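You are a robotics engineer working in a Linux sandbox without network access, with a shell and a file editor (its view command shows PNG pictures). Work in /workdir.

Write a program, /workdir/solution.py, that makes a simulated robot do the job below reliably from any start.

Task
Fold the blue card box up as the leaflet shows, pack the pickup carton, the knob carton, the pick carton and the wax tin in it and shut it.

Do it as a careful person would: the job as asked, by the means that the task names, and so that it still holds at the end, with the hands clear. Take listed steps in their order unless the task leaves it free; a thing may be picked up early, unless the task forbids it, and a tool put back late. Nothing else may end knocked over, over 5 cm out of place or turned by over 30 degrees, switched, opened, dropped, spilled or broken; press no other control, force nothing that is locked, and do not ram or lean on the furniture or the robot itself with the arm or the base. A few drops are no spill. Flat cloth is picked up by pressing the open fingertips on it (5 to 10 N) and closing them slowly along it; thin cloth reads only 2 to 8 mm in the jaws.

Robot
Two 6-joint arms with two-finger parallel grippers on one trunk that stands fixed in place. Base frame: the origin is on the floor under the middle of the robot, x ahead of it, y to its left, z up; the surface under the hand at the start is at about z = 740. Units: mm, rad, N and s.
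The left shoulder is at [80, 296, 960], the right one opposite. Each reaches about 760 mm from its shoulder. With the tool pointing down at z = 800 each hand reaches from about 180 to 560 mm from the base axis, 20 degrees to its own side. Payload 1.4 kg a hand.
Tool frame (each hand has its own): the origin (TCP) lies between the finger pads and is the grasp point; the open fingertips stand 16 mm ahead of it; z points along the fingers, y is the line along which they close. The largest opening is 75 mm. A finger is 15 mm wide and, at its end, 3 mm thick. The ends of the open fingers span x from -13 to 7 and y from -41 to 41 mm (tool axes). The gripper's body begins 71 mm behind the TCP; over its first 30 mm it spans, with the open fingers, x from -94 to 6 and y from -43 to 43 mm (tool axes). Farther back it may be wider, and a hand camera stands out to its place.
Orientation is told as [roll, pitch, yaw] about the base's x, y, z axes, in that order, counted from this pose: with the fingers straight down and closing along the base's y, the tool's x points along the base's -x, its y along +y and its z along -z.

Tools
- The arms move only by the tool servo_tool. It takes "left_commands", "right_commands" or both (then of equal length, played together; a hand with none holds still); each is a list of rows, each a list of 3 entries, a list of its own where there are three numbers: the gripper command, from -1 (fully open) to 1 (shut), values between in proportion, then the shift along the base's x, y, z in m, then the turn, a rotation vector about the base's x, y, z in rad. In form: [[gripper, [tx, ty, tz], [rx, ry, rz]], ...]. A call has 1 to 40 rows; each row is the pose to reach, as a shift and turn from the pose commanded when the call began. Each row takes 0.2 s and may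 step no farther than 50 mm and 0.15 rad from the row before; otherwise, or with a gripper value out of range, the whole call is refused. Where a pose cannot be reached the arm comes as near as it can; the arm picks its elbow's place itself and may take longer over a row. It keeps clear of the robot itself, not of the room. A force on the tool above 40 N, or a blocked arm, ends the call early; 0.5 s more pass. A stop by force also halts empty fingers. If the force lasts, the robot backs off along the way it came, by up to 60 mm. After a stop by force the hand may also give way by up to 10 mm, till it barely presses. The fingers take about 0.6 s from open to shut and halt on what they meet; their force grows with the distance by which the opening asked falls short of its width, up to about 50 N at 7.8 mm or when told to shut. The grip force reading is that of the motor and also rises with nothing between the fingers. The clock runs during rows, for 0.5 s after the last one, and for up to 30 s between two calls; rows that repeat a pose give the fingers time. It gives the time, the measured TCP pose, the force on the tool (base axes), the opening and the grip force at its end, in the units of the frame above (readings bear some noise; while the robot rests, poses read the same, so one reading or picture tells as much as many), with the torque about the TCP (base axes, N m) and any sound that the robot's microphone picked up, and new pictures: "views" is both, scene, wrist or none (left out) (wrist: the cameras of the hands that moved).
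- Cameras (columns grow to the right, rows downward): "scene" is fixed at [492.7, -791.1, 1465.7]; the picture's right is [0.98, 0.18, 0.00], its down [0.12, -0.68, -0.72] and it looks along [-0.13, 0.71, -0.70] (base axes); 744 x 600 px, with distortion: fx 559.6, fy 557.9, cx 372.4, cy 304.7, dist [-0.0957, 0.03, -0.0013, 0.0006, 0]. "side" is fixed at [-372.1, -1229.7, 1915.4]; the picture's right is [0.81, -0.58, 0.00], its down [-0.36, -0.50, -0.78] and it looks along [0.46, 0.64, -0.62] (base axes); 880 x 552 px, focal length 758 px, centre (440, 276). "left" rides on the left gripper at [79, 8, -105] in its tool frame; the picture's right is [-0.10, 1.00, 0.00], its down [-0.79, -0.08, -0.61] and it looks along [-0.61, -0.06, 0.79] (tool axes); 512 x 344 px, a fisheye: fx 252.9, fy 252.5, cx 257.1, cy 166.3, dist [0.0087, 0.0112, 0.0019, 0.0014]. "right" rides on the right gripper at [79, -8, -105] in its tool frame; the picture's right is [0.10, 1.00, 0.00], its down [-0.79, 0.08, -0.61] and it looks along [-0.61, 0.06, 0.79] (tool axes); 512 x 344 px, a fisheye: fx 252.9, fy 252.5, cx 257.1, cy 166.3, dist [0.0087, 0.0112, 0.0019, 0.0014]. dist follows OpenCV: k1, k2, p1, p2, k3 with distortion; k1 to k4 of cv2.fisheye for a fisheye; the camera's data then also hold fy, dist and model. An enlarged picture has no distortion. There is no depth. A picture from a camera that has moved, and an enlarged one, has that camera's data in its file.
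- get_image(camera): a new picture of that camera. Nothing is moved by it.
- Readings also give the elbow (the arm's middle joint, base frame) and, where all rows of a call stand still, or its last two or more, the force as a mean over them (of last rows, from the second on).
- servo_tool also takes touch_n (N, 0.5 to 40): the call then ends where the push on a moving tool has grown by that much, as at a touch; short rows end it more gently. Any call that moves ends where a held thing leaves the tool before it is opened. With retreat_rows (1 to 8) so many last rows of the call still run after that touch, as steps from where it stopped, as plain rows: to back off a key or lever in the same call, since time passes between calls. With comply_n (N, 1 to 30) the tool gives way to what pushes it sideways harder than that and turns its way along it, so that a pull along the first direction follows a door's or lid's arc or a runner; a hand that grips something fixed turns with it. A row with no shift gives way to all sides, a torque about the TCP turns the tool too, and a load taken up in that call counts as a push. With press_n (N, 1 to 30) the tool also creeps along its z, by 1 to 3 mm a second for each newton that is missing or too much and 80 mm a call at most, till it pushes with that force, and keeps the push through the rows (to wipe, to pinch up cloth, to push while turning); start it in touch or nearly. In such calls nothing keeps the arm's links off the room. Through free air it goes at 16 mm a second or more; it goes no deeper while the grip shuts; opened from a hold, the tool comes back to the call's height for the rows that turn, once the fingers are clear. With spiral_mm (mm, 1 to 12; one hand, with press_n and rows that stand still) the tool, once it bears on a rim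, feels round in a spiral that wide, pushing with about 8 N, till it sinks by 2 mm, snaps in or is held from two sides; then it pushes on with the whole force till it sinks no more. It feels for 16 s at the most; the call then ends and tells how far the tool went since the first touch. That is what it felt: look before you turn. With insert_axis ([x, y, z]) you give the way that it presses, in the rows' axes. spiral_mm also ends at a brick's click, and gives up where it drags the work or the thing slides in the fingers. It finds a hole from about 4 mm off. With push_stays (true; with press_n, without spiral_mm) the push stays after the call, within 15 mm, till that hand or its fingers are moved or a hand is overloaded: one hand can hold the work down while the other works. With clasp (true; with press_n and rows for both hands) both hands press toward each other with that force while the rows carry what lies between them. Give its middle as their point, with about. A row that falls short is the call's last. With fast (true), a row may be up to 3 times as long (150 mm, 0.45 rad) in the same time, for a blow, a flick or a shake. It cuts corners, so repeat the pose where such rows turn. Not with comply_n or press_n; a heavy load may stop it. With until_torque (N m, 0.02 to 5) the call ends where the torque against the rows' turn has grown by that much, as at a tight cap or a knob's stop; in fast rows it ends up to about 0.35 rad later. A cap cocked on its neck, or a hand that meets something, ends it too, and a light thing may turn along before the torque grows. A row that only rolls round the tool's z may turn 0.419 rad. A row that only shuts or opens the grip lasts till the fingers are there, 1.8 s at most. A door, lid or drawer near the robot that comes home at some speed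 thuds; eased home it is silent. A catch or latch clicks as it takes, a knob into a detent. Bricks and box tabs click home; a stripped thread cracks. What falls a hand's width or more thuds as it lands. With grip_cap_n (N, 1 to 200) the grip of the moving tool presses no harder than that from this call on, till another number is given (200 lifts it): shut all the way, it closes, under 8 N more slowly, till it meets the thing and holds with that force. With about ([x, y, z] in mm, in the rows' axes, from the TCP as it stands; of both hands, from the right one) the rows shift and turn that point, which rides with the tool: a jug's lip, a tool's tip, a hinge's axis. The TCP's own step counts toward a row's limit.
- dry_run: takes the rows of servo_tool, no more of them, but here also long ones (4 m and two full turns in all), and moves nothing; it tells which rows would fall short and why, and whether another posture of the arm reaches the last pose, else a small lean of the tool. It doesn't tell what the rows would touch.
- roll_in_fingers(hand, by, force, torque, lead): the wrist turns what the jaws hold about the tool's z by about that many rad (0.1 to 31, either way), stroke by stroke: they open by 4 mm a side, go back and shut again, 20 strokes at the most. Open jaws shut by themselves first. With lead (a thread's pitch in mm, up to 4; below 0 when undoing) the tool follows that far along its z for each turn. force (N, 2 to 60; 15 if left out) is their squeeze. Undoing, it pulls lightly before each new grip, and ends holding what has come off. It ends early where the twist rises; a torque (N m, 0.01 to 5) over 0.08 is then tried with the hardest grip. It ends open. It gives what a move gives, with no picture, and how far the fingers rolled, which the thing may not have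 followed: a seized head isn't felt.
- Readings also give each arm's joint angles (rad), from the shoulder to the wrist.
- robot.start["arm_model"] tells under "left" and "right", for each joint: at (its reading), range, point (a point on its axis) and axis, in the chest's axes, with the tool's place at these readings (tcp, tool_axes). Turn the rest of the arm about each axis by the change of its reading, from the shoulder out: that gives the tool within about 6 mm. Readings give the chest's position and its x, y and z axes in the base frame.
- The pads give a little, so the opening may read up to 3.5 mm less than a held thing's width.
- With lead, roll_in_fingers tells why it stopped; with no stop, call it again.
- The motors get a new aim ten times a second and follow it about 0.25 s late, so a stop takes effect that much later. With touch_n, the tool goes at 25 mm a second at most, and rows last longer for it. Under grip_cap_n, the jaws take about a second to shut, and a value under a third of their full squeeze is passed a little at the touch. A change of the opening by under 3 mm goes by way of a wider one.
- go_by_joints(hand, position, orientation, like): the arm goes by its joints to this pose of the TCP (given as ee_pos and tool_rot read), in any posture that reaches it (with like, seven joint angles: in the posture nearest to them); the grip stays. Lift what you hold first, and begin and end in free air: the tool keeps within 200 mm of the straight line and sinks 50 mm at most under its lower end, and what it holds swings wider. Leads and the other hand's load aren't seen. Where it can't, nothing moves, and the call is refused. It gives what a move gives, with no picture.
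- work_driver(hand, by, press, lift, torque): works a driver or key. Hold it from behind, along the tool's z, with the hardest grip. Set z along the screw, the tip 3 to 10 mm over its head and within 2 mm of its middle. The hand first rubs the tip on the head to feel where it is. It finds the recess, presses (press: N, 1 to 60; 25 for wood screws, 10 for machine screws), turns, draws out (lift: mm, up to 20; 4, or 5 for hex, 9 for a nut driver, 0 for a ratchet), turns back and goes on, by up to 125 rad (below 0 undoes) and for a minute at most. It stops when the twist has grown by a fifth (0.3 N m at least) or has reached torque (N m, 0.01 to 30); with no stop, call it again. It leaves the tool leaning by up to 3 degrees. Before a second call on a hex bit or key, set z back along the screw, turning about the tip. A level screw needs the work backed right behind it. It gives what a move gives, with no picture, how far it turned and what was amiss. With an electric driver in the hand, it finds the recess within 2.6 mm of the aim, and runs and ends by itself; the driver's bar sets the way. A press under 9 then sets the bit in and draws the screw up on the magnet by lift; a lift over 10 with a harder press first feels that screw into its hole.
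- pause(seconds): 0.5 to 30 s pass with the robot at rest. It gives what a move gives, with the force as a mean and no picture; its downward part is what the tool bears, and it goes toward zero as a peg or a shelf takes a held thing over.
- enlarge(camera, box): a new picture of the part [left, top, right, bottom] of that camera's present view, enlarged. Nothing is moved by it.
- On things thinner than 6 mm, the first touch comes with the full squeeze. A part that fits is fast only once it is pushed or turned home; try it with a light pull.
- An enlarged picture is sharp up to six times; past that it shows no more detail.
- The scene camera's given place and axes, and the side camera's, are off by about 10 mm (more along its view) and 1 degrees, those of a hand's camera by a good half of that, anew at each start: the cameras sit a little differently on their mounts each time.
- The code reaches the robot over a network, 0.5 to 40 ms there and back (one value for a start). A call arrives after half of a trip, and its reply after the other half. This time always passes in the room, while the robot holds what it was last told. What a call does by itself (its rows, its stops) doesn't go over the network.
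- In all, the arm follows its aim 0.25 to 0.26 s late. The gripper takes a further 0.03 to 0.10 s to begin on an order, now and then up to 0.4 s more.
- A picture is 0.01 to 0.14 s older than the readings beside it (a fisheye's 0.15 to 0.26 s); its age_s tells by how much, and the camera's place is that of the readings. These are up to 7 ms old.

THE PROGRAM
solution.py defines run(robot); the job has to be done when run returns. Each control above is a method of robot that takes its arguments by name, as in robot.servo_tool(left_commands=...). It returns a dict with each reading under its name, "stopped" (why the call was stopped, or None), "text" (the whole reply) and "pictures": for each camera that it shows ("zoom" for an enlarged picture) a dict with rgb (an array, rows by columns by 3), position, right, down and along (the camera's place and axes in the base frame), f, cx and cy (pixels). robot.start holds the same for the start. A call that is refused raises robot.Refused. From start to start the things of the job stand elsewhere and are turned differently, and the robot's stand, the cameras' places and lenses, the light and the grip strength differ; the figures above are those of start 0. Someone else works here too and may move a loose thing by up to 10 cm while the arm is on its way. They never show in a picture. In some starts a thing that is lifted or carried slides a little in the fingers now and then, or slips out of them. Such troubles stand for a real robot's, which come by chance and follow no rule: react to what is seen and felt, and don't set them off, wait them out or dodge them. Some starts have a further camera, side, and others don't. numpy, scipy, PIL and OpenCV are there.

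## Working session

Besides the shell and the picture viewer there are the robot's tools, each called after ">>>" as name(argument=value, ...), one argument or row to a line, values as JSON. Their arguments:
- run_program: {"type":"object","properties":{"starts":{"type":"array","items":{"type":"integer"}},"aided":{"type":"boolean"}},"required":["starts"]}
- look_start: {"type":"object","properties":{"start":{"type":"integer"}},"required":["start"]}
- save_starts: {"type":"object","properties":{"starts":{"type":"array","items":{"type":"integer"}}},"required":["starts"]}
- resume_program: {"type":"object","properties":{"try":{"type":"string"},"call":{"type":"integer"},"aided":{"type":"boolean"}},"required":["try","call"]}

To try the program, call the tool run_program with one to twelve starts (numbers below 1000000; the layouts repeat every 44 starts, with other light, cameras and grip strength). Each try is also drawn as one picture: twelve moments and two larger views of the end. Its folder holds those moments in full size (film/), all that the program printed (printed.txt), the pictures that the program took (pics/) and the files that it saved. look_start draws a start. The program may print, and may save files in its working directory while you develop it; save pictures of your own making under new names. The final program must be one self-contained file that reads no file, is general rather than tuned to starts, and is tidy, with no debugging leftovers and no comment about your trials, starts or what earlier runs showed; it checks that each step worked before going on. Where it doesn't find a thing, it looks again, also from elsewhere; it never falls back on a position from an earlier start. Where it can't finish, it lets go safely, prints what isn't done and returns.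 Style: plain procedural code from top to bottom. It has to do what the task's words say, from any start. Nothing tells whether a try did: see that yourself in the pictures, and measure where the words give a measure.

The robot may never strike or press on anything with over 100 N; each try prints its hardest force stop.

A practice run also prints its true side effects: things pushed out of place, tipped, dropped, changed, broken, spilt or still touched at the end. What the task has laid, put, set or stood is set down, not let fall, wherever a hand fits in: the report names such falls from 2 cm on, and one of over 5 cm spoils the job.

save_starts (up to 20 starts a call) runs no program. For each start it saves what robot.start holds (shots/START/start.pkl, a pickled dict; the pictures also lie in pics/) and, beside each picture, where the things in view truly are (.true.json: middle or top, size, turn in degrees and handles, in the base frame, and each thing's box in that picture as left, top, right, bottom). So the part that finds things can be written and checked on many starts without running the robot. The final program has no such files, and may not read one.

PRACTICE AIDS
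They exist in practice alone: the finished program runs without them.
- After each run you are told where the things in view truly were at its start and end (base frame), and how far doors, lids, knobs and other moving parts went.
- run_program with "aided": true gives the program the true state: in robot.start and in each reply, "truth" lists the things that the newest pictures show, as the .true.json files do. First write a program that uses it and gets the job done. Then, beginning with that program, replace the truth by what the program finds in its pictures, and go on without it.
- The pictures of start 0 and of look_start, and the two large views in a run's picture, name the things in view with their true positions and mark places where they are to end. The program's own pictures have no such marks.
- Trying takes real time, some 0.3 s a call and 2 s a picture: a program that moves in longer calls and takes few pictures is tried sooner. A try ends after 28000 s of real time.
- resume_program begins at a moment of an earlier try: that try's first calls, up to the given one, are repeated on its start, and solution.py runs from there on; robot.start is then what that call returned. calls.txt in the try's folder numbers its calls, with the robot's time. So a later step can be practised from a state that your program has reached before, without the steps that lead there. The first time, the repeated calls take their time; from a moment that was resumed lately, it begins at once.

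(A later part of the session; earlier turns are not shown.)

```bash
cd /workdir; cat dev/lib1.py dev/lib2.py
```

```text
import numpy as np, cv2, pickle
from scipy.spatial.transform import Rotation as Rot
np.set_printoptions(precision=1,suppress=True,linewidth=150)
R0=np.diag([-1.,1,-1])
S={'log':[]}
rad=np.radians
def rotv(v): return Rot.from_rotvec(v).as_matrix()
def rv(R): return Rot.from_matrix(R).as_rotvec()
def rpy(r,p,y): return Rot.from_euler('xyz',[r,p,y]).as_matrix()@R0
def meas(h,r=None):
    r=r or S['r']
    return np.array(r[h+'_ee_pos'],float), rpy(*r[h+'_tool_rot'])
# kinematics; q has the six moving joints
Q_REF=np.array([0,0,np.pi/2,np.pi/2,np.pi/2,0])
Q_LO=np.array([-2.583,-1.535,0.035,-1.535,0.035,-2.059]); Q_HI=np.array([3.019,2.059,3.054,1.535,3.106,2.059])
SIDE={'left':1,'right':-1}
def rot(a,t):
    c,s=np.cos(t),np.sin(t)
    if a==0: return np.array([[1,0,0],[0,c,-s],[0,s,c]])
    if a==1: return np.array([[c,0,s],[0,1,0],[-s,0,c]])
    return np.array([[c,-s,0],[s,c,0],[0,0,1]])
def fk(h,q,full=False):
    s=SIDE[h]; d=np.asarray(q)-Q_REF
    R1=rot(2,-s*d[0]); P1=np.array([60,300.*s,960]); P2=P1+R1@[20,0,0]
    R2=R1@rot(1,d[1]); P3=P2+R2@[0,0,264]
    R3=R2@rot(1,d[2]); P4=P3+R3@[245,0,60]
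    R4=R3@rot(1,d[3]); P5=P4+R4@[0,0,-74]
    R5=R4@rot(0,s*d[4]); R6=R5@rot(2,s*d[5])
    p=P5+R6@[-44,0,-166.3]; R=R6@R0
    if not full: return p,R
    y=R1[:,1]
    return p,R,np.array([[0,0,-s],y,y,y,s*R4[:,0],s*R5[:,2]]),np.array([P1,P2,P3,P4,P5,P5])
def ik(h,p,R):
    """returns q and margin to the limits (rad; negative if out of reach)"""
    s=SIDE[h]; R6=R@R0; W=p+R6@[44,0,166.3]-[60,300.*s,960]
    az=np.arctan2(W[1],W[0]); M=rot(2,-az)@R6
    b=np.arcsin(np.clip(-M[1,2],-1,1)); a=np.arctan2(M[0,2],M[2,2]); c=np.arctan2(M[1,0],M[1,1])
    x=np.hypot(W[0],W[1])-20+74*np.sin(a); z=W[2]+74*np.cos(a)
    L1,L2=264,np.hypot(245,60); D=np.hypot(x,z)
    k=(D*D-L1*L1-L2*L2)/(2*L1*L2); e=np.arccos(np.clip(k,-1,1))
    q2=np.arctan2(x,z)-np.arctan2(L2*np.sin(e),L1+L2*np.cos(e)); d3=e-np.arctan2(245,60)
    q=Q_REF+[-s*az,q2,d3,a-q2-d3,s*b,s*c]
    return q,min((q-Q_LO).min(),(Q_HI-q).min(),(1-k)*3)
def joints(h,r=None):
    return np.delete((r or S['r'])[h+'_joint angles'],2)
def jac(h,q):
    p,R,A,P=fk(h,q,True)
    return np.c_[np.cross(A,p-P),A].T
FRIC=rad([0.3,0.65,0.5,0.45,0.35,0.35])
DQ={'right':rad([0.56,-0.09,0.64,-0.46,1.45,0.07]),'left':rad([-0.47,0.35,0.13,-0.14,-1.19,-0.95])}
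A={}
def qtrue(h): return ik(h,*meas(h))[0]+DQ[h]
def true(h): return fk(h,qtrue(h))
def init(robot):
    S['robot']=robot; S['r']=robot.start
    for h in SIDE:
        A[h]=dict(cmd=meas(h),goal=true(h),lag=np.zeros(6),gap=robot.start[h+'_finger_gap'])
        if 'RESUME' in globals() and type(robot).__name__!='Mock':
            q=np.array(RESUME[h]); A[h].update(cmd=fk(h,q),lag=np.clip(q-ik(h,*meas(h))[0],-FRIC,FRIC))
        if A[h]['gap']>73: A[h]['gap']=75
        if A[h]['gap']<0.5: A[h]['gap']=0
def G(gap): return float(np.clip(1-2*gap/75,-1,1))
def interp(a,b,t):
    return a[0]+(b[0]-a[0])*t, rotv(rv(b[1]@a[1].T)*t)@a[1]
KP=np.array([80,80,80,10,10,10.])
def rows(h,wps,step=30,astep=0.11):
    """waypoint: (p,R,gap,wrench,step); wrench = force (base) and torque about the TCP that the hand exerts"""
    cur=A[h]['goal']; g=A[h]['gap']; f=A[h].get('wr',np.zeros(6)); out=[]
    for w in wps:
        w=list(w)+[None]*5
        p=np.array(w[0],float) if w[0] is not None else cur[0]; R=w[1] if w[1] is not None else cur[1]
        g1=w[2] if w[2] is not None else g
        f1=w[3] if w[3] is not None else np.zeros(6)
        st=w[4] or step
        n=max(1,int(np.ceil(max(np.linalg.norm(p-cur[0])/st,np.linalg.norm(rv(R@cur[1].T))/min(astep,st/60),abs(g1-g)/max(st*1.5,6.5),np.linalg.norm((f1-f)[:3])/3)-1e-6)))
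        m=n if S.get('ramp') else max(1,min(n,int(abs(g1-g)/3.2)))
        out+=[(*interp(cur,(p,R),(i+1)/n),g+(g1-g)*np.ceil((i+1)/n*m-1e-9)/m,f+(f1-f)*(i+1)/n) for i in range(n)]
        cur=(p,R); g=g1; f=f1
    return out
def play(seq,**kw):
    n=max(len(v) for v in seq.values())
    seq={h:v+[v[-1]]*(n-len(v)) for h,v in seq.items()}
    last={h:A[h]['cmd'] for h in seq}; table=[]
    for i in range(n):
        new={}
        for h,v in seq.items():
            H=A[h]; p,R,g,f=v[i]; qp=ik(h,*H['goal'])[0]; q,m=ik(h,p,R)
            H['lag']=np.clip(H['lag']+1.5*(q-qp),np.minimum(-FRIC,H['lag']),np.maximum(FRIC,H['lag']))
            qc=q-DQ[h]+H['lag']+jac(h,q).T@f/1000/KP
            m=min(m,(qc-Q_LO).min(),(Q_HI-qc).min())
            if m<-0.05: print('LIMIT',h,p,np.degrees(qc),round(m,2)); raise SystemExit
            new[h]=fk(h,np.clip(qc,Q_LO+0.006,Q_HI-0.006)); H.update(goal=(p,R),gap=g,wr=f)
        k=1+int(max(max(np.linalg.norm(new[h][0]-last[h][0])/48,np.linalg.norm(rv(new[h][1]@last[h][1].T))/0.14) for h in seq))
        table+=[{h:(*interp(last[h],new[h],(j+1)/k),A[h]['gap']) for h in seq} for j in range(k)]; last=new
    for tries in range(9):
        while table:
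            first=table[0]
            k=1+int(max(max(np.linalg.norm(first[h][0]-A[h]['cmd'][0])/48.5,np.linalg.norm(rv(first[h][1]@A[h]['cmd'][1].T))/0.145) for h in seq))
            table=[{h:(*interp(A[h]['cmd'],first[h],j/k),first[h][2]) for h in seq} for j in range(1,k)]+table
            a={}
            for h in seq:
                p0,Q0=A[h]['cmd']; part=[t[h] for t in table[:40]]
                a[h+'_commands']=[[G(g),((p-p0)/1000).tolist(),rv(R@Q0.T).tolist()] for p,R,g in part]; A[h]['cmd']=part[-1][:2]
            r=S['robot'].servo_tool(**a,**kw); S['r']=r
            if r['stopped']:
                for h in SIDE:
                    if h not in seq and np.any(A[h].get('wr',0)):
                        table=[{**t,h:(*A[h]['cmd'],A[h]['gap'])} for t in table]; seq={**seq,h:None}
                    A[h]['cmd']=meas(h)
            for h in SIDE: S['log'].append((h,ik(h,*A[h]['cmd'])[0],ik(h,*meas(h))[0],r[h+'_wrist_force'],r[h+'_ft_torque'],A[h].get('wr',np.zeros(6)),h in seq,r['time']))
            pickle.dump(S['log'],open('log.pkl','wb'))
            extra=[l for l in r['text'].split('\n') if not l.startswith(('time','left_','right_','chest','left joints','right joints','truth','stops so far'))]
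            if extra: print('TEXT',' / '.join(extra)[:130])
            if r['stopped']: break
            table=table[40:]
        if not r['stopped']: return r
        if 'left the tool' not in r['stopped']: break
        table=table[int(r['stopped'].split('row ')[1].split()[0])-1:]
    for h in seq: A[h].update(goal=true(h),lag=np.zeros(6),wr=np.zeros(6))
    if not S.get('soft'): raise SystemExit
    return r
def go(h,*wps,step=30,**kw):
    return play({h:rows(h,wps,step)},**kw)
def settle(h,tol=0.8,n=3):
    H=A[h]
    for i in range(n):
        if np.linalg.norm(true(h)[0]-H['goal'][0])<tol: break
        e=ik(h,*H['goal'])[0]-qtrue(h)
        H['lag']=np.clip(H['lag']+e*(1+(e*H['lag']<0)*0.5),-2.5*FRIC,2.5*FRIC)
        go(h,H['goal'])
B={'o':np.array([354,-98.7,740.]),'R':rot(2,rad(25.2))}
def setbox():
    for t in S['r']['truth']:
        if t['name']=='blue card box': B.update(o=np.array([*t['centre'][:2],740.]),R=rot(2,rad(t['yaw']+180)))
def W(*p): return B['o']+B['R']@np.array(p,float).ravel()
def L(p): return (p-B['o'])@B['R']
def ori(yaw,lean_u=0,lean_v=0):
    """yaw in the box frame; the hand's top leans toward +u, +v (degrees)"""
    return B['R']@rotv(rad(np.array([-lean_v,lean_u,0])))@rot(2,rad(yaw))@R0
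def at(p,R,gap=0,f=0,x=0,F=(0,0,0),ff=None,step=None):
    """waypoint with the tip of finger f (-1, 0, 1) at box point p, pushing with F (box axes) at finger ff"""
    F=B['R']@np.array(F,float); ff=f if ff is None else ff
    return (W(p)-R@[x,f*gap/2,16],R,gap,np.r_[F,np.cross(R@[x,ff*gap/2,16],F)],step)
def show(h,tag=''):
    r=S['r']; p,R=true(h); c=A[h]['goal']
    g=r[h+'_finger_gap']
    tips=[L(p+R@[0,s*g/2,16]) for s in ((-1,1) if g>1 else (0,))]
    f=lambda a,n=1:'('+' '.join(f'{x:.{n}f}' for x in a)+')'
    print(tag,h[0],*map(f,tips),'e'+f((p-c[0])@B['R'],0),'g',g,r[h+'_finger_force'],'F'+f(-np.array(r[h+'_wrist_force'])@B['R'],0),angles())
def project(c,P):
    P=np.asarray(P,float)-c['position']
    x,y,z=P@c['right'],P@c['down'],P@c['along']
    m=c.get('model')
    if m=='fisheye':
        r=np.hypot(x,y)+1e-9; t=np.arctan2(r,z); k=c['dist']
        d=t*(1+k[0]*t**2+k[1]*t**4+k[2]*t**6+k[3]*t**8)
        a,b=x/r*d,y/r*d
    else:
        a,b=x/z,y/z
        if m=='radial':
            k1,k2,p1,p2,k3=c['dist']; r2=a*a+b*b; s=1+k1*r2+k2*r2*r2+k3*r2**3
            a,b=a*s+2*p1*a*b+p2*(r2+2*a*a),b*s+p1*(r2+2*b*b)+2*p2*a*b
    return np.stack([c['f']*a+c['cx'],c.get('fy',c['f'])*b+c['cy']],-1)
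def zoom(P,half,cam='scene'):
    S.setdefault('cams',{})
    if cam not in S['cams']: S['cams'][cam]=S['robot'].get_image(camera=cam)['pictures'][cam]
    c=S['cams'][cam]; q=project(c,P); s=half*c['f']/np.linalg.norm(np.array(P)-c['position'])
    H,Wd=c['rgb'].shape[:2]
    r=S['robot'].enlarge(camera=cam,box=[int(max(0,q[0]-s*Wd/H)),int(max(0,q[1]-s)),int(min(Wd,q[0]+s*Wd/H)),int(min(H,q[1]+s))])
    if 'truth' in r: S['r']['truth']=r['truth']
    return r
def keep(r):
    S['log'].append({k:v for k,v in r.items()}); pickle.dump(S['log'],open('log.pkl','wb'))
AB={'right side':'S-','left side':'S+','right front ear':'FE-','left front ear':'FE+','right back ear':'BE-','left back ear':'BE+','front wall':'FW','wall top':'WT','inner wall':'IW','back wall':'BW','lid':'LID','right lid wing':'W-','left lid wing':'W+','lid flap':'FL'}
def angles():
    o=[]
    for t in S['r'].get('truth',[]):
        n=t['name']
        if n=='blue card box':
            d=L(np.array(t['centre'])); a=(t['yaw']+180-np.degrees(np.arctan2(B['R'][1,0],B['R'][0,0]))+180)%360-180
            if np.abs(d[:2]).max()>1.2 or d[2]>2.5 or abs(a)>0.9 or t['tilt']: o.insert(0,f"box{np.round(d)} {a:.0f} t{t['tilt']}")
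        elif 'now' in t and 'blue' in n and abs(t["now"])>1.05: o.append(f"{AB[n[14:]]}{t['now']:.1f}")
    return '| '+' '.join(o)
def zh(h,f=0,half=45,cam=None,P=None):
    """enlarge the hand camera around a fingertip"""
    cam=cam or h
    c=dict(S['robot'].start['pictures'][cam]) if cam in S['robot'].start.get('pictures',{}) else S['robot'].get_image(camera=cam)['pictures'][cam]
    s=SIDE[cam]; p,R=true(cam)
    c.update(position=p+R@[79,8*s,-105],right=R@[-0.1*s,1,0],down=R@[-.79,-.08*s,-.61],along=R@[-.61,-.06*s,.79])
    if P is None:
        p,R=true(h); P=p+R@[0,f*S['r'][h+'_finger_gap']/2,16]
    q=project(c,P); s=half*c['f']/np.linalg.norm(P-c['position'])
    r=S['robot'].enlarge(camera=cam,box=[int(max(0,q[0]-s*1.49)),int(max(0,q[1]-s)),int(min(512,q[0]+s*1.49)),int(min(344,q[1]+s))])
    if 'truth' in r: S['r']['truth']=r['truth']
    return r
def go2(left,right,step=30,**kw):
    a,b=rows('left',left,step),rows('right',right,step)
    return play({'left':a,'right':b},**kw)
# articulated box
PAN={'FW':('F',0,81.4,0,1),'WT':('FW',0,134.5,0,1),'IW':('WT',0,141.1,0,1),'BW':('F',0,-81.4,0,-1),'LID':('BW',0,-134.5,0,-1),'FL':('LID',0,-287.5,0,-1)}
for s_,n_ in((1,'+'),(-1,'-')):
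    PAN.update({'S'+n_:('F',101.5*s_,0,s_,0),'FE'+n_:('S'+n_,0,78.2,0,1),'BE'+n_:('S'+n_,0,-78.2,0,-1),'W'+n_:('LID',97.1*s_,0,s_,0)})
SG={1:'+',-1:'-'}
def frame(n,st):
    if n=='F':
        R=rot(2,rad(st['th'])); t=np.array([st['x'],st['y'],741.5+st.get('z',0)])
        a=st.get('pitch',0)
        if a:
            c=np.array([0,81.4*np.sign(a),0]); Q=rot(0,-rad(a)); R,t=R@Q,t+R@(c-Q@c)
        return R,t
    par,u,v,du,dv=PAN[n]; R,t=frame(par,st); Q=rotv(rad(st.get(n,0))*np.array([dv,-du,0.])); c=np.array([u,v,0.])
    return R@Q,t+R@(c-Q@c)
def pt(n,st,u,v,w=0):
    R,t=frame(n,st); return R@[u,v,w]+t
def pinch(n,st,tip,a,flip,gap,back=0,F=(0,0,0),tilt=0,w=0,step=None):
    """fingertips at tip on panel n, wrist toward direction a (deg from +u); flip: tool y along +w or -w; tilt lifts the wrist toward +w"""
    R,t=frame(n,st); d=np.array([np.cos(rad(a)),np.sin(rad(a)),0]); e=np.array([0,0,1.])
    z=-(d*np.cos(rad(tilt))+e*np.sin(rad(tilt))); y=flip*(e*np.cos(rad(tilt))-d*np.sin(rad(tilt)))
    H=R@np.c_[np.cross(y,z),y,z]; p=R@([*tip,w]+d*back)+t
    F=np.array(F,float)
    return (p-H@[-3,0,16],H,gap,np.r_[F,np.cross(H@[-3,0,16],F)],step)
def path(a,b,n):
    ks=set(a)|set(b)
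    return [{k:a.get(k,0)+(b.get(k,0)-a.get(k,0))*(i+1)/n for k in ks} for i in range(n)]
ST={}
def sense(pic=True,say=False):
    """state from the truth"""
    if pic and not S['robot'].__class__.__name__=='Mock':
        zoom(np.array([ST.get('x',354),ST.get('y',-99)-60,760]),210)
    for t in S['r'].get('truth',[]):
        n=t['name']
        if S['robot'].__class__.__name__=='Mock' and ST: break
        if n=='blue card box': ST.update(x=t['centre'][0],y=t['centre'][1],th=(t['yaw']+360)%360-180)
        elif 'now' in t and 'blue' in n: ST[AB[n[14:]]]=t['now']*SIGN.get(AB[n[14:]],1)
    usebox(ST)
    if say: print('ST',' '.join(f'{k}={v:.0f}' for k,v in ST.items() if abs(v)>1))
    return dict(ST)
SIGN={}
def usebox(st): B.update(o=np.array([st['x'],st['y'],740.]),R=rot(2,rad(st['th'])))
def expect(**k):
    ST.update(k)
def raise_to(h,z=900):
    p,R=A[h]['goal']; return (np.r_[p[:2],max(z,p[2])],R)
def lifted(h,pose,z):
    p,R=pose[:2]
    low=min((p+R@np.array(c))[2] for c in((0,40,16),(0,-40,16),(90,0,-115),(-94,43,-71),(-94,-43,-71)))
    return np.clip(ik(h,p+[0,0,max(0,z-low)],R)[0],Q_LO+0.05,Q_HI-0.05)
def travel(h,w,z=820,**k):
    """go over the top to waypoint w, by joint-space interpolation"""
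    qa,qb=lifted(h,A[h]['goal'],z),lifted(h,w,z); n=int(np.abs(qb-qa).max()/0.1)+1
    mid=[fk(h,lifted(h,fk(h,qa+(qb-qa)*(i+1)/n),z)) for i in range(n)]
    return [fk(h,qa)]+[(*m,w[2],None,45) for m in mid]+[w]
def tipv(h,f):
    p,R=true(h); return L(p+R@[-3,f*S['r'][h+'_finger_gap']/2,16])
def ang(n):
    for t in S['r'].get('truth',[]):
        if 'now' in t and 'blue' in t['name'] and AB[t['name'][14:]]==n: return t['now']
def roll_ear(h,s,pitch=0,top=45,gend=53.3):
    u=128*s; N=-17; g=75; v=-141; a=-2.6
    O=lambda a: B['R']@rot(0,-rad(a))@rot(1,rad(pitch))@R0
    def pr(t): r=S['r']; print(f"{t}:g{r[h+'_finger_gap']} f{r[h+'_finger_force']} o{tipv(h,-1)[1:]} i{tipv(h,1)[1:]} e{ang('BE'+SG[s])}")
    go(h,*travel(h,at((u,v,40),O(a),g,-1,x=-3)),at((u,v,7),O(a),g,-1,x=-3)); settle(h)
    if ang('BE'+SG[s]) is None: zh(h,-1,40)
    go(h,at((u,v,-1.5),O(a),g,-1,x=-3,F=(0,0,N),ff=0),step=3)
    for i,a in enumerate((-2.6,-2.1,-1.6,-1.1,-0.3,0.5)):
        g=gend+3.4*(5-i); v=min(v+1.5,-137.5)
        r=go(h,at((u,v,-1.5),O(a),g,-1,x=-3,F=(0,0,N),ff=0)); pr(i)
    v=tipv(h,1)[1]+3
    def wp(a,ff=1):
        w=at((u,v-3*np.cos(rad(a)),3*np.sin(rad(a))),O(a),g,1,x=-3,F=(0,0,N),ff=ff); return w
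    go(h,*[wp(a+k,ff) for k,ff in((1,.5),(2,1),(5,1),(9,1))],step=3); a+=9; pr(round(a))
    while a<top:
        a=min(a+9,top)
        go(h,wp(a),step=3); pr(round(a))
    g=75
    go(h,wp(a),at((u,v,1),O(a),75,1,x=-3),at((u,v+10,40),O(a),75,1,x=-3),step=10); show(h,'open')
def wait(t): S['r']=S['robot'].pause(seconds=t)
def torque(h):
    """wrench that the hand exerts, from the joints' deflection, box axes, about the TCP"""
    q=ik(h,*meas(h))[0]; w=np.linalg.solve(jac(h,q).T,KP*(ik(h,*A[h]['cmd'])[0]-q)*1000)
    return (w[:3]@B['R']).round(0),(w[3:]@B['R']/1000).round(2)
def withm(w,M):
    w=list(w); w[3]=w[3]+np.r_[0,0,0,1000*np.array(M)]; return w
def axis(n,st):
    par,u,v,du,dv=PAN[n]; return frame(par,st)[0]@[dv,-du,0]
def hinge(n,st):
    """origin and axes (along hinge, outward, normal) of the unfolded panel n"""
    par,u,v,du,dv=PAN[n]; R,t=frame(par,st)
    return R@[u,v,0]+t,R@np.array([[dv,du,0],[-du,dv,0],[0,0,1.]])
def hway(H,p,lean,gap,f,flip,F=(0,0,0),ff=None,pitch=0,step=None):
    """tip of the outer (f=1) or inner (f=-1) finger at p in hinge axes; lean>0 tips the hand inward"""
    o,M=H; R=M@rot(0,rad(lean))@rot(1,rad(pitch))@rot(2,0 if flip>0 else np.pi)@R0; F=M@np.array(F,float); ff=f if ff is None else ff
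    return (o+M@np.array(p,float)-R@[-3,f*flip*gap/2,16],R,gap,np.r_[F,np.cross(R@[-3,ff*flip*gap/2,16],F)],step)
def htip(h,H,f,flip):
    p,R=true(h); return (p+R@[-3,f*flip*S['r'][h+'_finger_gap']/2,16]-H[0])@H[1]
WIDTH={'WT':57.5,'S':53.5,'W':45.9,'FL':44.5,'IW':50.9}
def hlean(h,H):
    z=true(h)[1][:,2]@H[1]; return np.degrees(np.arctan2(z[1],-z[2]))
def bestflip(h,H,t,top,pitch=0):
    return max((1,-1),key=lambda k:min(room_margin(h,*hway(H,(t,0,0),l,55,-1,k,pitch=pitch)[:2])[0] for l in (0,top)))
def report_tips(h,H,flip,n,t):
    r=S['r']; print(f"{t}:g{r[h+'_finger_gap']} f{r[h+'_finger_force']} l{hlean(h,H):.1f} o{htip(h,H,1,flip)[1:]} i{htip(h,H,-1,flip)[1:]} e{ang(n)}")
MOCK=lambda: type(S['robot']).__name__=='Mock'
def load(lean,N): return np.array([0,0,-min(N,8/max(0.1,np.sin(rad(lean))))])
def fold_up(h,n,st,t,top=40,N=17,past=6,pitch=0,hold=3,verbose=False,flip=None,strokes=0):
    """ends with the panel upright between the fingers"""
    width=WIDTH[n.strip('+-')]; H=hinge(n,st); e=width+4; a=-2.6; F=(0,0,-N); flip=flip or bestflip(h,H,t,top,pitch)
    pr=lambda t:report_tips(h,H,flip,n,t)
    w=lambda p,a,g,f,**k:hway(H,p,a,g,f,flip,pitch=pitch,**k)
    g=min(75,width-past+3.4*8)
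    go(h,*travel(h,w((t,e,40),a,g,1)),w((t,e,5.5),a,g,1)); settle(h)
    if ang(n) is None: zh(h,flip,40)
    go(h,w((t,e,-6),a,g,1),step=4)
    go(h,w((t,e,-3),a,g,1,F=F,ff=0),step=3); pr('down')
    for i,(rise,ff) in enumerate(((0,0),(0,0),(0,-.3),(.5,-.6),(1,-.8),(1.5,-1),(2,-1),(2.5,-1))):
        g=width-past+3.4*(7-i); e=max(e-1.5,width)
        if i==2: l0=hlean(h,H)+np.degrees(3/70)
        if i>2 and not MOCK(): a+=np.clip(l0-np.degrees(3/g)+rise-hlean(h,H),-0.5,1.2)
        go(h,w((t,e,-3),a,g,1,F=F,ff=ff))
        if verbose or i>6: pr(i)
    v=0 if MOCK() else htip(h,H,-1,flip)[1]-3
    for k in range(5):
        wp=lambda a,g,z=-1.5,N=N,dv=0: w((t,v+dv,z),a,g,-1,F=load(a,N))
        go(h,*[wp(x,g,N=N,dv=3*np.cos(rad(x))*(k==0)) for x in np.linspace(a,top,12)[1:]],step=3 if k==0 else 6); pr('top')
        wait(hold)
        if not MOCK(): v=htip(h,H,-1,flip)[1]
        a=-1; g0=width+14; N=10
        go(h,wp(top,g0,N=6),wp(top,g0,3,0,-2),step=8)
        if k+1==strokes: return flip
        v-=3
        go(h,*[wp(x,g0,5,0) for x in np.linspace(top,a,8)[1:]],step=8); settle(h,1.5,2)
        go(h,wp(a,g0,-4,0),step=4); go(h,wp(a,g0),step=4); pr('back')
        g=min(g+10.2,width+3)
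        while True:
            r=go(h,wp(a,g))
            if verbose: pr('close')
            if r[h+'_finger_force']>6.5 or g<16: break
            g-=3.4 if g>36 else 6
        pr('closed')
        if g<16: break
        if not MOCK(): v=htip(h,H,-1,flip)[1]
    go(h,w((t,v,20),a,g,-1),step=8); go(h,w((t,v,20),a,0,0),step=8); go(h,*[A[h]['goal']]*3); pr('pinch')
    return flip
def held(n,st,t,flip,r=20,gap=0,pitch=0,down=5,M=0,step=None):
    """the panel n between the fingertips, r from its hinge"""
    y=rad(st[n]); H=hinge(n,st)
    w=hway(H,(t,r*np.cos(y),r*np.sin(y)),st[n]-90,gap,0,flip,F=(0,0,-down),pitch=pitch,step=step)
    return withm(w,H[1][:,0]*M)
FINGER=np.array([(x,y*(3.5+.18*D),16-D) for D in range(0,46,3) for x in (7,-3,-13-.84*D) for y in (-1,1)])
def touch(n,st,u,v,R,F=0,clear=0,inside=None,step=None):
    """closed fingers against the outer face of panel n, the tip over (u,v)"""
    Q,t=frame(n,st); P=(FINGER-[-3,0,16])@R.T@Q+[u,v,0]
    P=P[inside(P)] if inside else P
    p=Q@[u,v,-1.5-clear-P[:,2].max()]+t; f=Q[:,2]*F
    return (p-R@[-3,0,16],R,0,np.r_[f,np.cross(R@[-3,0,16],f)],step)
def press(h,p,R,N=14):
    go(h,*travel(h,at((p[0],p[1],9),R,0,x=-3),z=830)); settle(h,1.5,2)
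    go(h,at((p[0],p[1],-2),R,0,x=-3),step=4); go(h,at((p[0],p[1],0),R,0,x=-3,F=(0,0,-N)),step=4)
def unpress(h):
    p,R=A[h]['goal']; go(h,(p+[0,0,2],R),step=8); go(h,fk(h,lifted(h,(p,R),830)))
def ear_way(n,st,yaw0=0,lean=20,over=125,pitch=0):
    s=1 if n[2]=='+' else -1; e=1 if n[0]=='F' else -1; Rb=rot(2,rad(st['th']))
    def w(y,F=None,clear=0,z=28):
        R=Rb@rotv(rad(np.array([-e*lean,pitch,0])))@rot(2,rad(yaw0+s*e*(max(y,55)-90)))@R0
        return touch(n,{**st,n:y},s*(101.5+z),e*(78.2+43),R,(0.44*y+8)*0.037 if F is None else F,clear,lambda P:s*P[:,0]<156)
    a=w(st.get(n,0),0,12); up=lambda x:(x[0]+[0,0,55],x[1],0)
    b=w(over-55,0,6)
    return [up(a),a],[w(y,z=np.interp(y,(80,over),(32,20))) for y in np.linspace(st.get(n,0),over,13)],[w(y,0,z=20) for y in np.linspace(over,over-55,5)[1:]]+[b,up(b)]
def push_ear(h,n,st,**k):
    a,b,c=ear_way(n,st,**k)
    go(h,*travel(h,a[0],z=830),a[1]); settle(h,2,1)
    go(h,*b,step=12)
    H=A[h]; g=b[-1]
    for i in range(2):
        e=ik(h,*H['goal'])[0]-qtrue(h); H['lag']=np.clip(H['lag']+e,-3*FRIC,3*FRIC); go(h,g)
    print('over',angles()); wait(4)
    go(h,*c,step=20); print('done',angles())
def front_way(st,u=0,yaw0=0,l=36,pitch=0):
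    Rb=rot(2,rad(st['th'])); out=[]; i0=st.get('WT',16)
    K=np.array([(0,i0,0,28,0,0),(20,i0+4,5,28,0,2),(45,i0+6,7,28,0,2.5),(70,i0+6,7,28,60,3),(88,30,8,28,60,4.5),(90,60,10,25,52,6),(90,88,12,20,-1,9),(90,88,40,10,-1,10),(90,88,65,3,-1,10),(90,88,86,0,-1,6)],float)
    for x in np.arange(0,len(K)-0.99,0.5):
        k=[np.interp(x,range(len(K)),c) for c in K.T]; s={**st,'FW':k[0],'WT':k[1],'IW':k[2]}
        R=Rb@rot(1,rad(pitch))@rot(0,-rad(k[3]))@rot(2,rad(yaw0))@R0; f=1 if yaw0 else -1
        w=touch('IW',s,u,141.1+l,R,k[5],0,lambda P:P[:,1]<192.5)
        tip=w[0]+R@[-3,0,16]; g=k[4]; F=w[3][:3]
        if x>=5:
            Q,t=frame('FW',s); g=(-1.5-((tip-t)@Q)[2])/(-f*R[:,1]@Q[:,2])+(2 if x==5 else 0)
            F=F*np.array([0,0,1])
        if sum(k[:3])>185:
            Q,t=frame('IW',s); tip=Q@[u,141.1+l,-1.5]+t; Q,t=frame('FW',s); g=(-1.5-((tip-t)@Q)[2])/(-f*R[:,1]@Q[:,2])
        out.append((tip-R@[-3,f*g/2,16],R,g,np.r_[F,np.cross(R@[-3,f*g/2,16],F)]))
    return out
def grip(h,g,n=1):
    H=A[h]; return play({h:[(*H['goal'],g,H.get('wr',np.zeros(6)))]*n})
def lift(h,n,st,t,top=35,N=17,past=6,pitch=0,hold=3,verbose=False,flip=None):
    """pinch-roll: leaves the flat panel raised a little"""
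    width=WIDTH[n.strip('+-')]; H=hinge(n,st); e=width+4; a=-2.6; F=(0,0,-N); flip=flip or bestflip(h,H,t,top,pitch)
    pr=lambda t:report_tips(h,H,flip,n,t)
    w=lambda p,a,g,f,**k:hway(H,p,a,g,f,flip,pitch=pitch,**k)
    g=min(75,width-past+3.4*8)
    go(h,*travel(h,w((t,e,40),a,g,1),z=830),w((t,e,5.5),a,g,1)); settle(h)
    if ang(n) is None: zh(h,flip,40)
    go(h,w((t,e,-6),a,g,1),step=4)
    go(h,w((t,e,-3),a,g,1,F=F,ff=0),step=3)
    if verbose: pr('down')
    for i,(rise,ff) in enumerate(((0,0),(0,0),(0,-.3),(.5,-.6),(1,-.8),(1.5,-1),(2,-1),(2.5,-1))):
        g=width-past+3.4*(7-i); e=max(e-1.5,width)
        if i==2: l0=hlean(h,H)+np.degrees(3/70)
        if i>2 and not MOCK(): a+=np.clip(l0-np.degrees(3/g)+rise-hlean(h,H),-0.5,1.2)
        go(h,w((t,e,-3),a,g,1,F=F,ff=ff))
        if verbose: pr(i)
    v=0 if MOCK() else htip(h,H,-1,flip)[1]-3
    wp=lambda a,g,z=-1.5,N=N,dv=0: w((t,v+dv,z),a,g,-1,F=load(a,N))
    go(h,*[wp(x,g,N=N,dv=3*np.cos(rad(x))) for x in np.linspace(a,top,12)[1:]],step=3); pr('top')
    wait(hold)
    if not MOCK(): v=htip(h,H,-1,flip)[1]
    g0=min(75,width+14)
    go(h,wp(top,g0,N=6),wp(top,g0,3,0,-2),step=8); go(h,wp(top,g0,50,0,-5))
def moment(n,y): return 0.0045*(0.38*y+5.6)*1000*{'S':1,'W':0.9,'FL':1.2,'BW':1.3}[n.strip('+-')]
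def push_way(n,st,t,flip,over=160,lean=0,pitch=0,g=30,extra=7):
    H=hinge(n,st); w=WIDTH[n.strip('+-')]; y0=max(12,st.get(n,15))
    def wp(y,load=1,clear=0,up=0):
        c,s=np.cos(rad(y)),np.sin(rad(y)); M=moment(n,y)*load
        if y<90:
            p=np.array([t,w*c+1.5*s+clear,max(0,w*s-1.5*c-np.interp(y,(30,90),(10,15)))+up]); k=np.interp(y,(30,70),(1,0))
            F=k*np.array([0,-4.,0.3*M/w])*load+(1-k)*np.array([0,-M/w/max(s,.5),0])
        else:
            r=w-15; p=np.array([t,r*c+1.5*s+clear,r*s-1.5*c+up]); F=M/r*np.array([0,-s,c])+[0,0,-load*np.interp(y,(135,160),(0,extra))]
        return hway(H,p,lean,np.interp(y,(25,80),(w+14,g)),1,flip,F=F,pitch=pitch)
    back=0.62*(over-9)-12
    return [wp(y0,0,8,60),wp(y0,0,8)],[wp(y0,0),wp(y0)]+[wp(y) for y in np.linspace(y0,over,19)[1:]],[wp(y,0) for y in np.linspace(over,back,7)[1:]]+[wp(back,0,0,45)]
def push(h,n,st,t,flip=None,verbose=False,hold=4,**k):
    flip=flip or max((1,-1),key=lambda f:min(room_margin(h,*w[:2])[0] for w in push_way(n,st,t,f,**k)[1][::4]))
    a,b,c=push_way(n,st,t,flip,**k); H=hinge(n,st); pr=lambda t:report_tips(h,H,flip,n,t)
    go(h,*travel(h,a[0],z=830),a[1]); settle(h,1.5,2); pr('start')
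    if verbose:
        for i in range(0,len(b),2): go(h,*b[i:i+2],step=8); pr(i)
    else: go(h,*b,step=8)
    for i in range(3):
        e=ik(h,*A[h]['goal'])[0]-qtrue(h); A[h]['lag']=np.clip(A[h]['lag']+e,-3*FRIC,3*FRIC); go(h,b[-1])
        if verbose or i==2: pr('over')
    wait(hold); go(h,*c,step=15); print('done',angles())
def carry(h,n,st,nx,t=0):
    st={**st,n:90}; nx={**st,**nx}
    flip=max((1,-1),key=lambda f:min(room_margin(h,*held(n,s,t,f,r=25)[:2])[0] for s in (st,nx)))
    go(h,*travel(h,held(n,st,t,flip,r=80,gap=36,down=0),z=830),held(n,st,t,flip,r=25,gap=36,down=0)); settle(h,1.5,2); grip(h,0,6)
    go(h,*[held(n,s,t,flip,r=25,down=1) for s in path(st,nx,5)],step=20); settle(h,1.5,2)
    grip(h,36,3); go(h,held(n,nx,t,flip,r=80,gap=36,down=0))
    if MOCK(): ST.update(nx)
def park(h):
    s=SIDE[h]; go(h,*travel(h,(np.array([300,330.*s,930]),R0,None),z=850))
def nudge(h,s,st,pitch):
    n='S'+SG[s]; R=rot(2,rad(st['th']))@rotv(rad(np.array([-20,pitch,0])))@rot(2,rad(0 if s>0 else -90))@R0
    w=lambda y,F,clear=0: touch(n,{**st,n:y},s*(101.5+40),55,R,F,clear,lambda P:s*P[:,0]<155)
    a=w(75,0,6); up=(a[0]+[0,0,40],R,0)
    go(h,*travel(h,up,z=830),a); go(h,w(85,1),w(95,3),step=6); print('nudge',angles()); wait(1); go(h,w(90,0),a,up,step=10); print('after',angles())
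def front_way(st,u=0,yaw0=0,pitch=0):
    Rb=rot(2,rad(st['th'])); out=[]; i0=st.get('IW',15); f=1 if yaw0 else -1
    #            FW WT IW lean gap Fn Ft l
    K=np.array([(0,0,i0,28,0,0,0,48),(20,7,i0+12,28,0,2,0,40),(45,8,i0+14,28,0,3,0,36),(70,8,i0+14,28,0,3.5,0,28),(89,10,i0+16,28,60,6,1,17),
                (90,30,i0+18,25,60,10,3.5,18),(90,60,i0+18,18,56,10,3.5,22),(90,80,i0+20,8,46,10,3,26)],float)
    for x in np.arange(0,len(K)-0.99,0.5):
        k=[np.interp(x,range(len(K)),c) for c in K.T]; s={**st,'FW':k[0],'WT':k[1],'IW':k[2]}
        R=Rb@rot(1,rad(pitch))@rot(0,-rad(k[3]))@rot(2,rad(yaw0))@R0
        w=touch('IW',s,u,141.1+k[7],R,k[5],0,lambda P:P[:,1]<192.5)
        tip=w[0]+R@[-3,0,16]; g=k[4]; Q,t=frame('IW',s); F=Q@[0,k[6],k[5]]
        if x>=4: tip=Q@[u,141.1+k[7],-1.5]+t
        out.append((tip-R@[-3,f*g/2,16],R,g,np.r_[F,np.cross(R@[-3,f*g/2,16],F)]))
    R=Rb@rot(1,rad(pitch))@rot(2,rad(yaw0))@R0
    down=lambda z,g,N: (pt('F',st,u,82.9,z)-R@[-3,-f*g/2,16],R,g,np.r_[0,0,-N,np.cross(R@[-3,0,16],[0,0,-N])])
    return out,down
def lean_on(h,F):
    p,R=A[h]['goal']; F=B['R']@np.array(F,float); return (p,R,None,np.r_[F,np.cross(R@[-3,0,16],F)])
```

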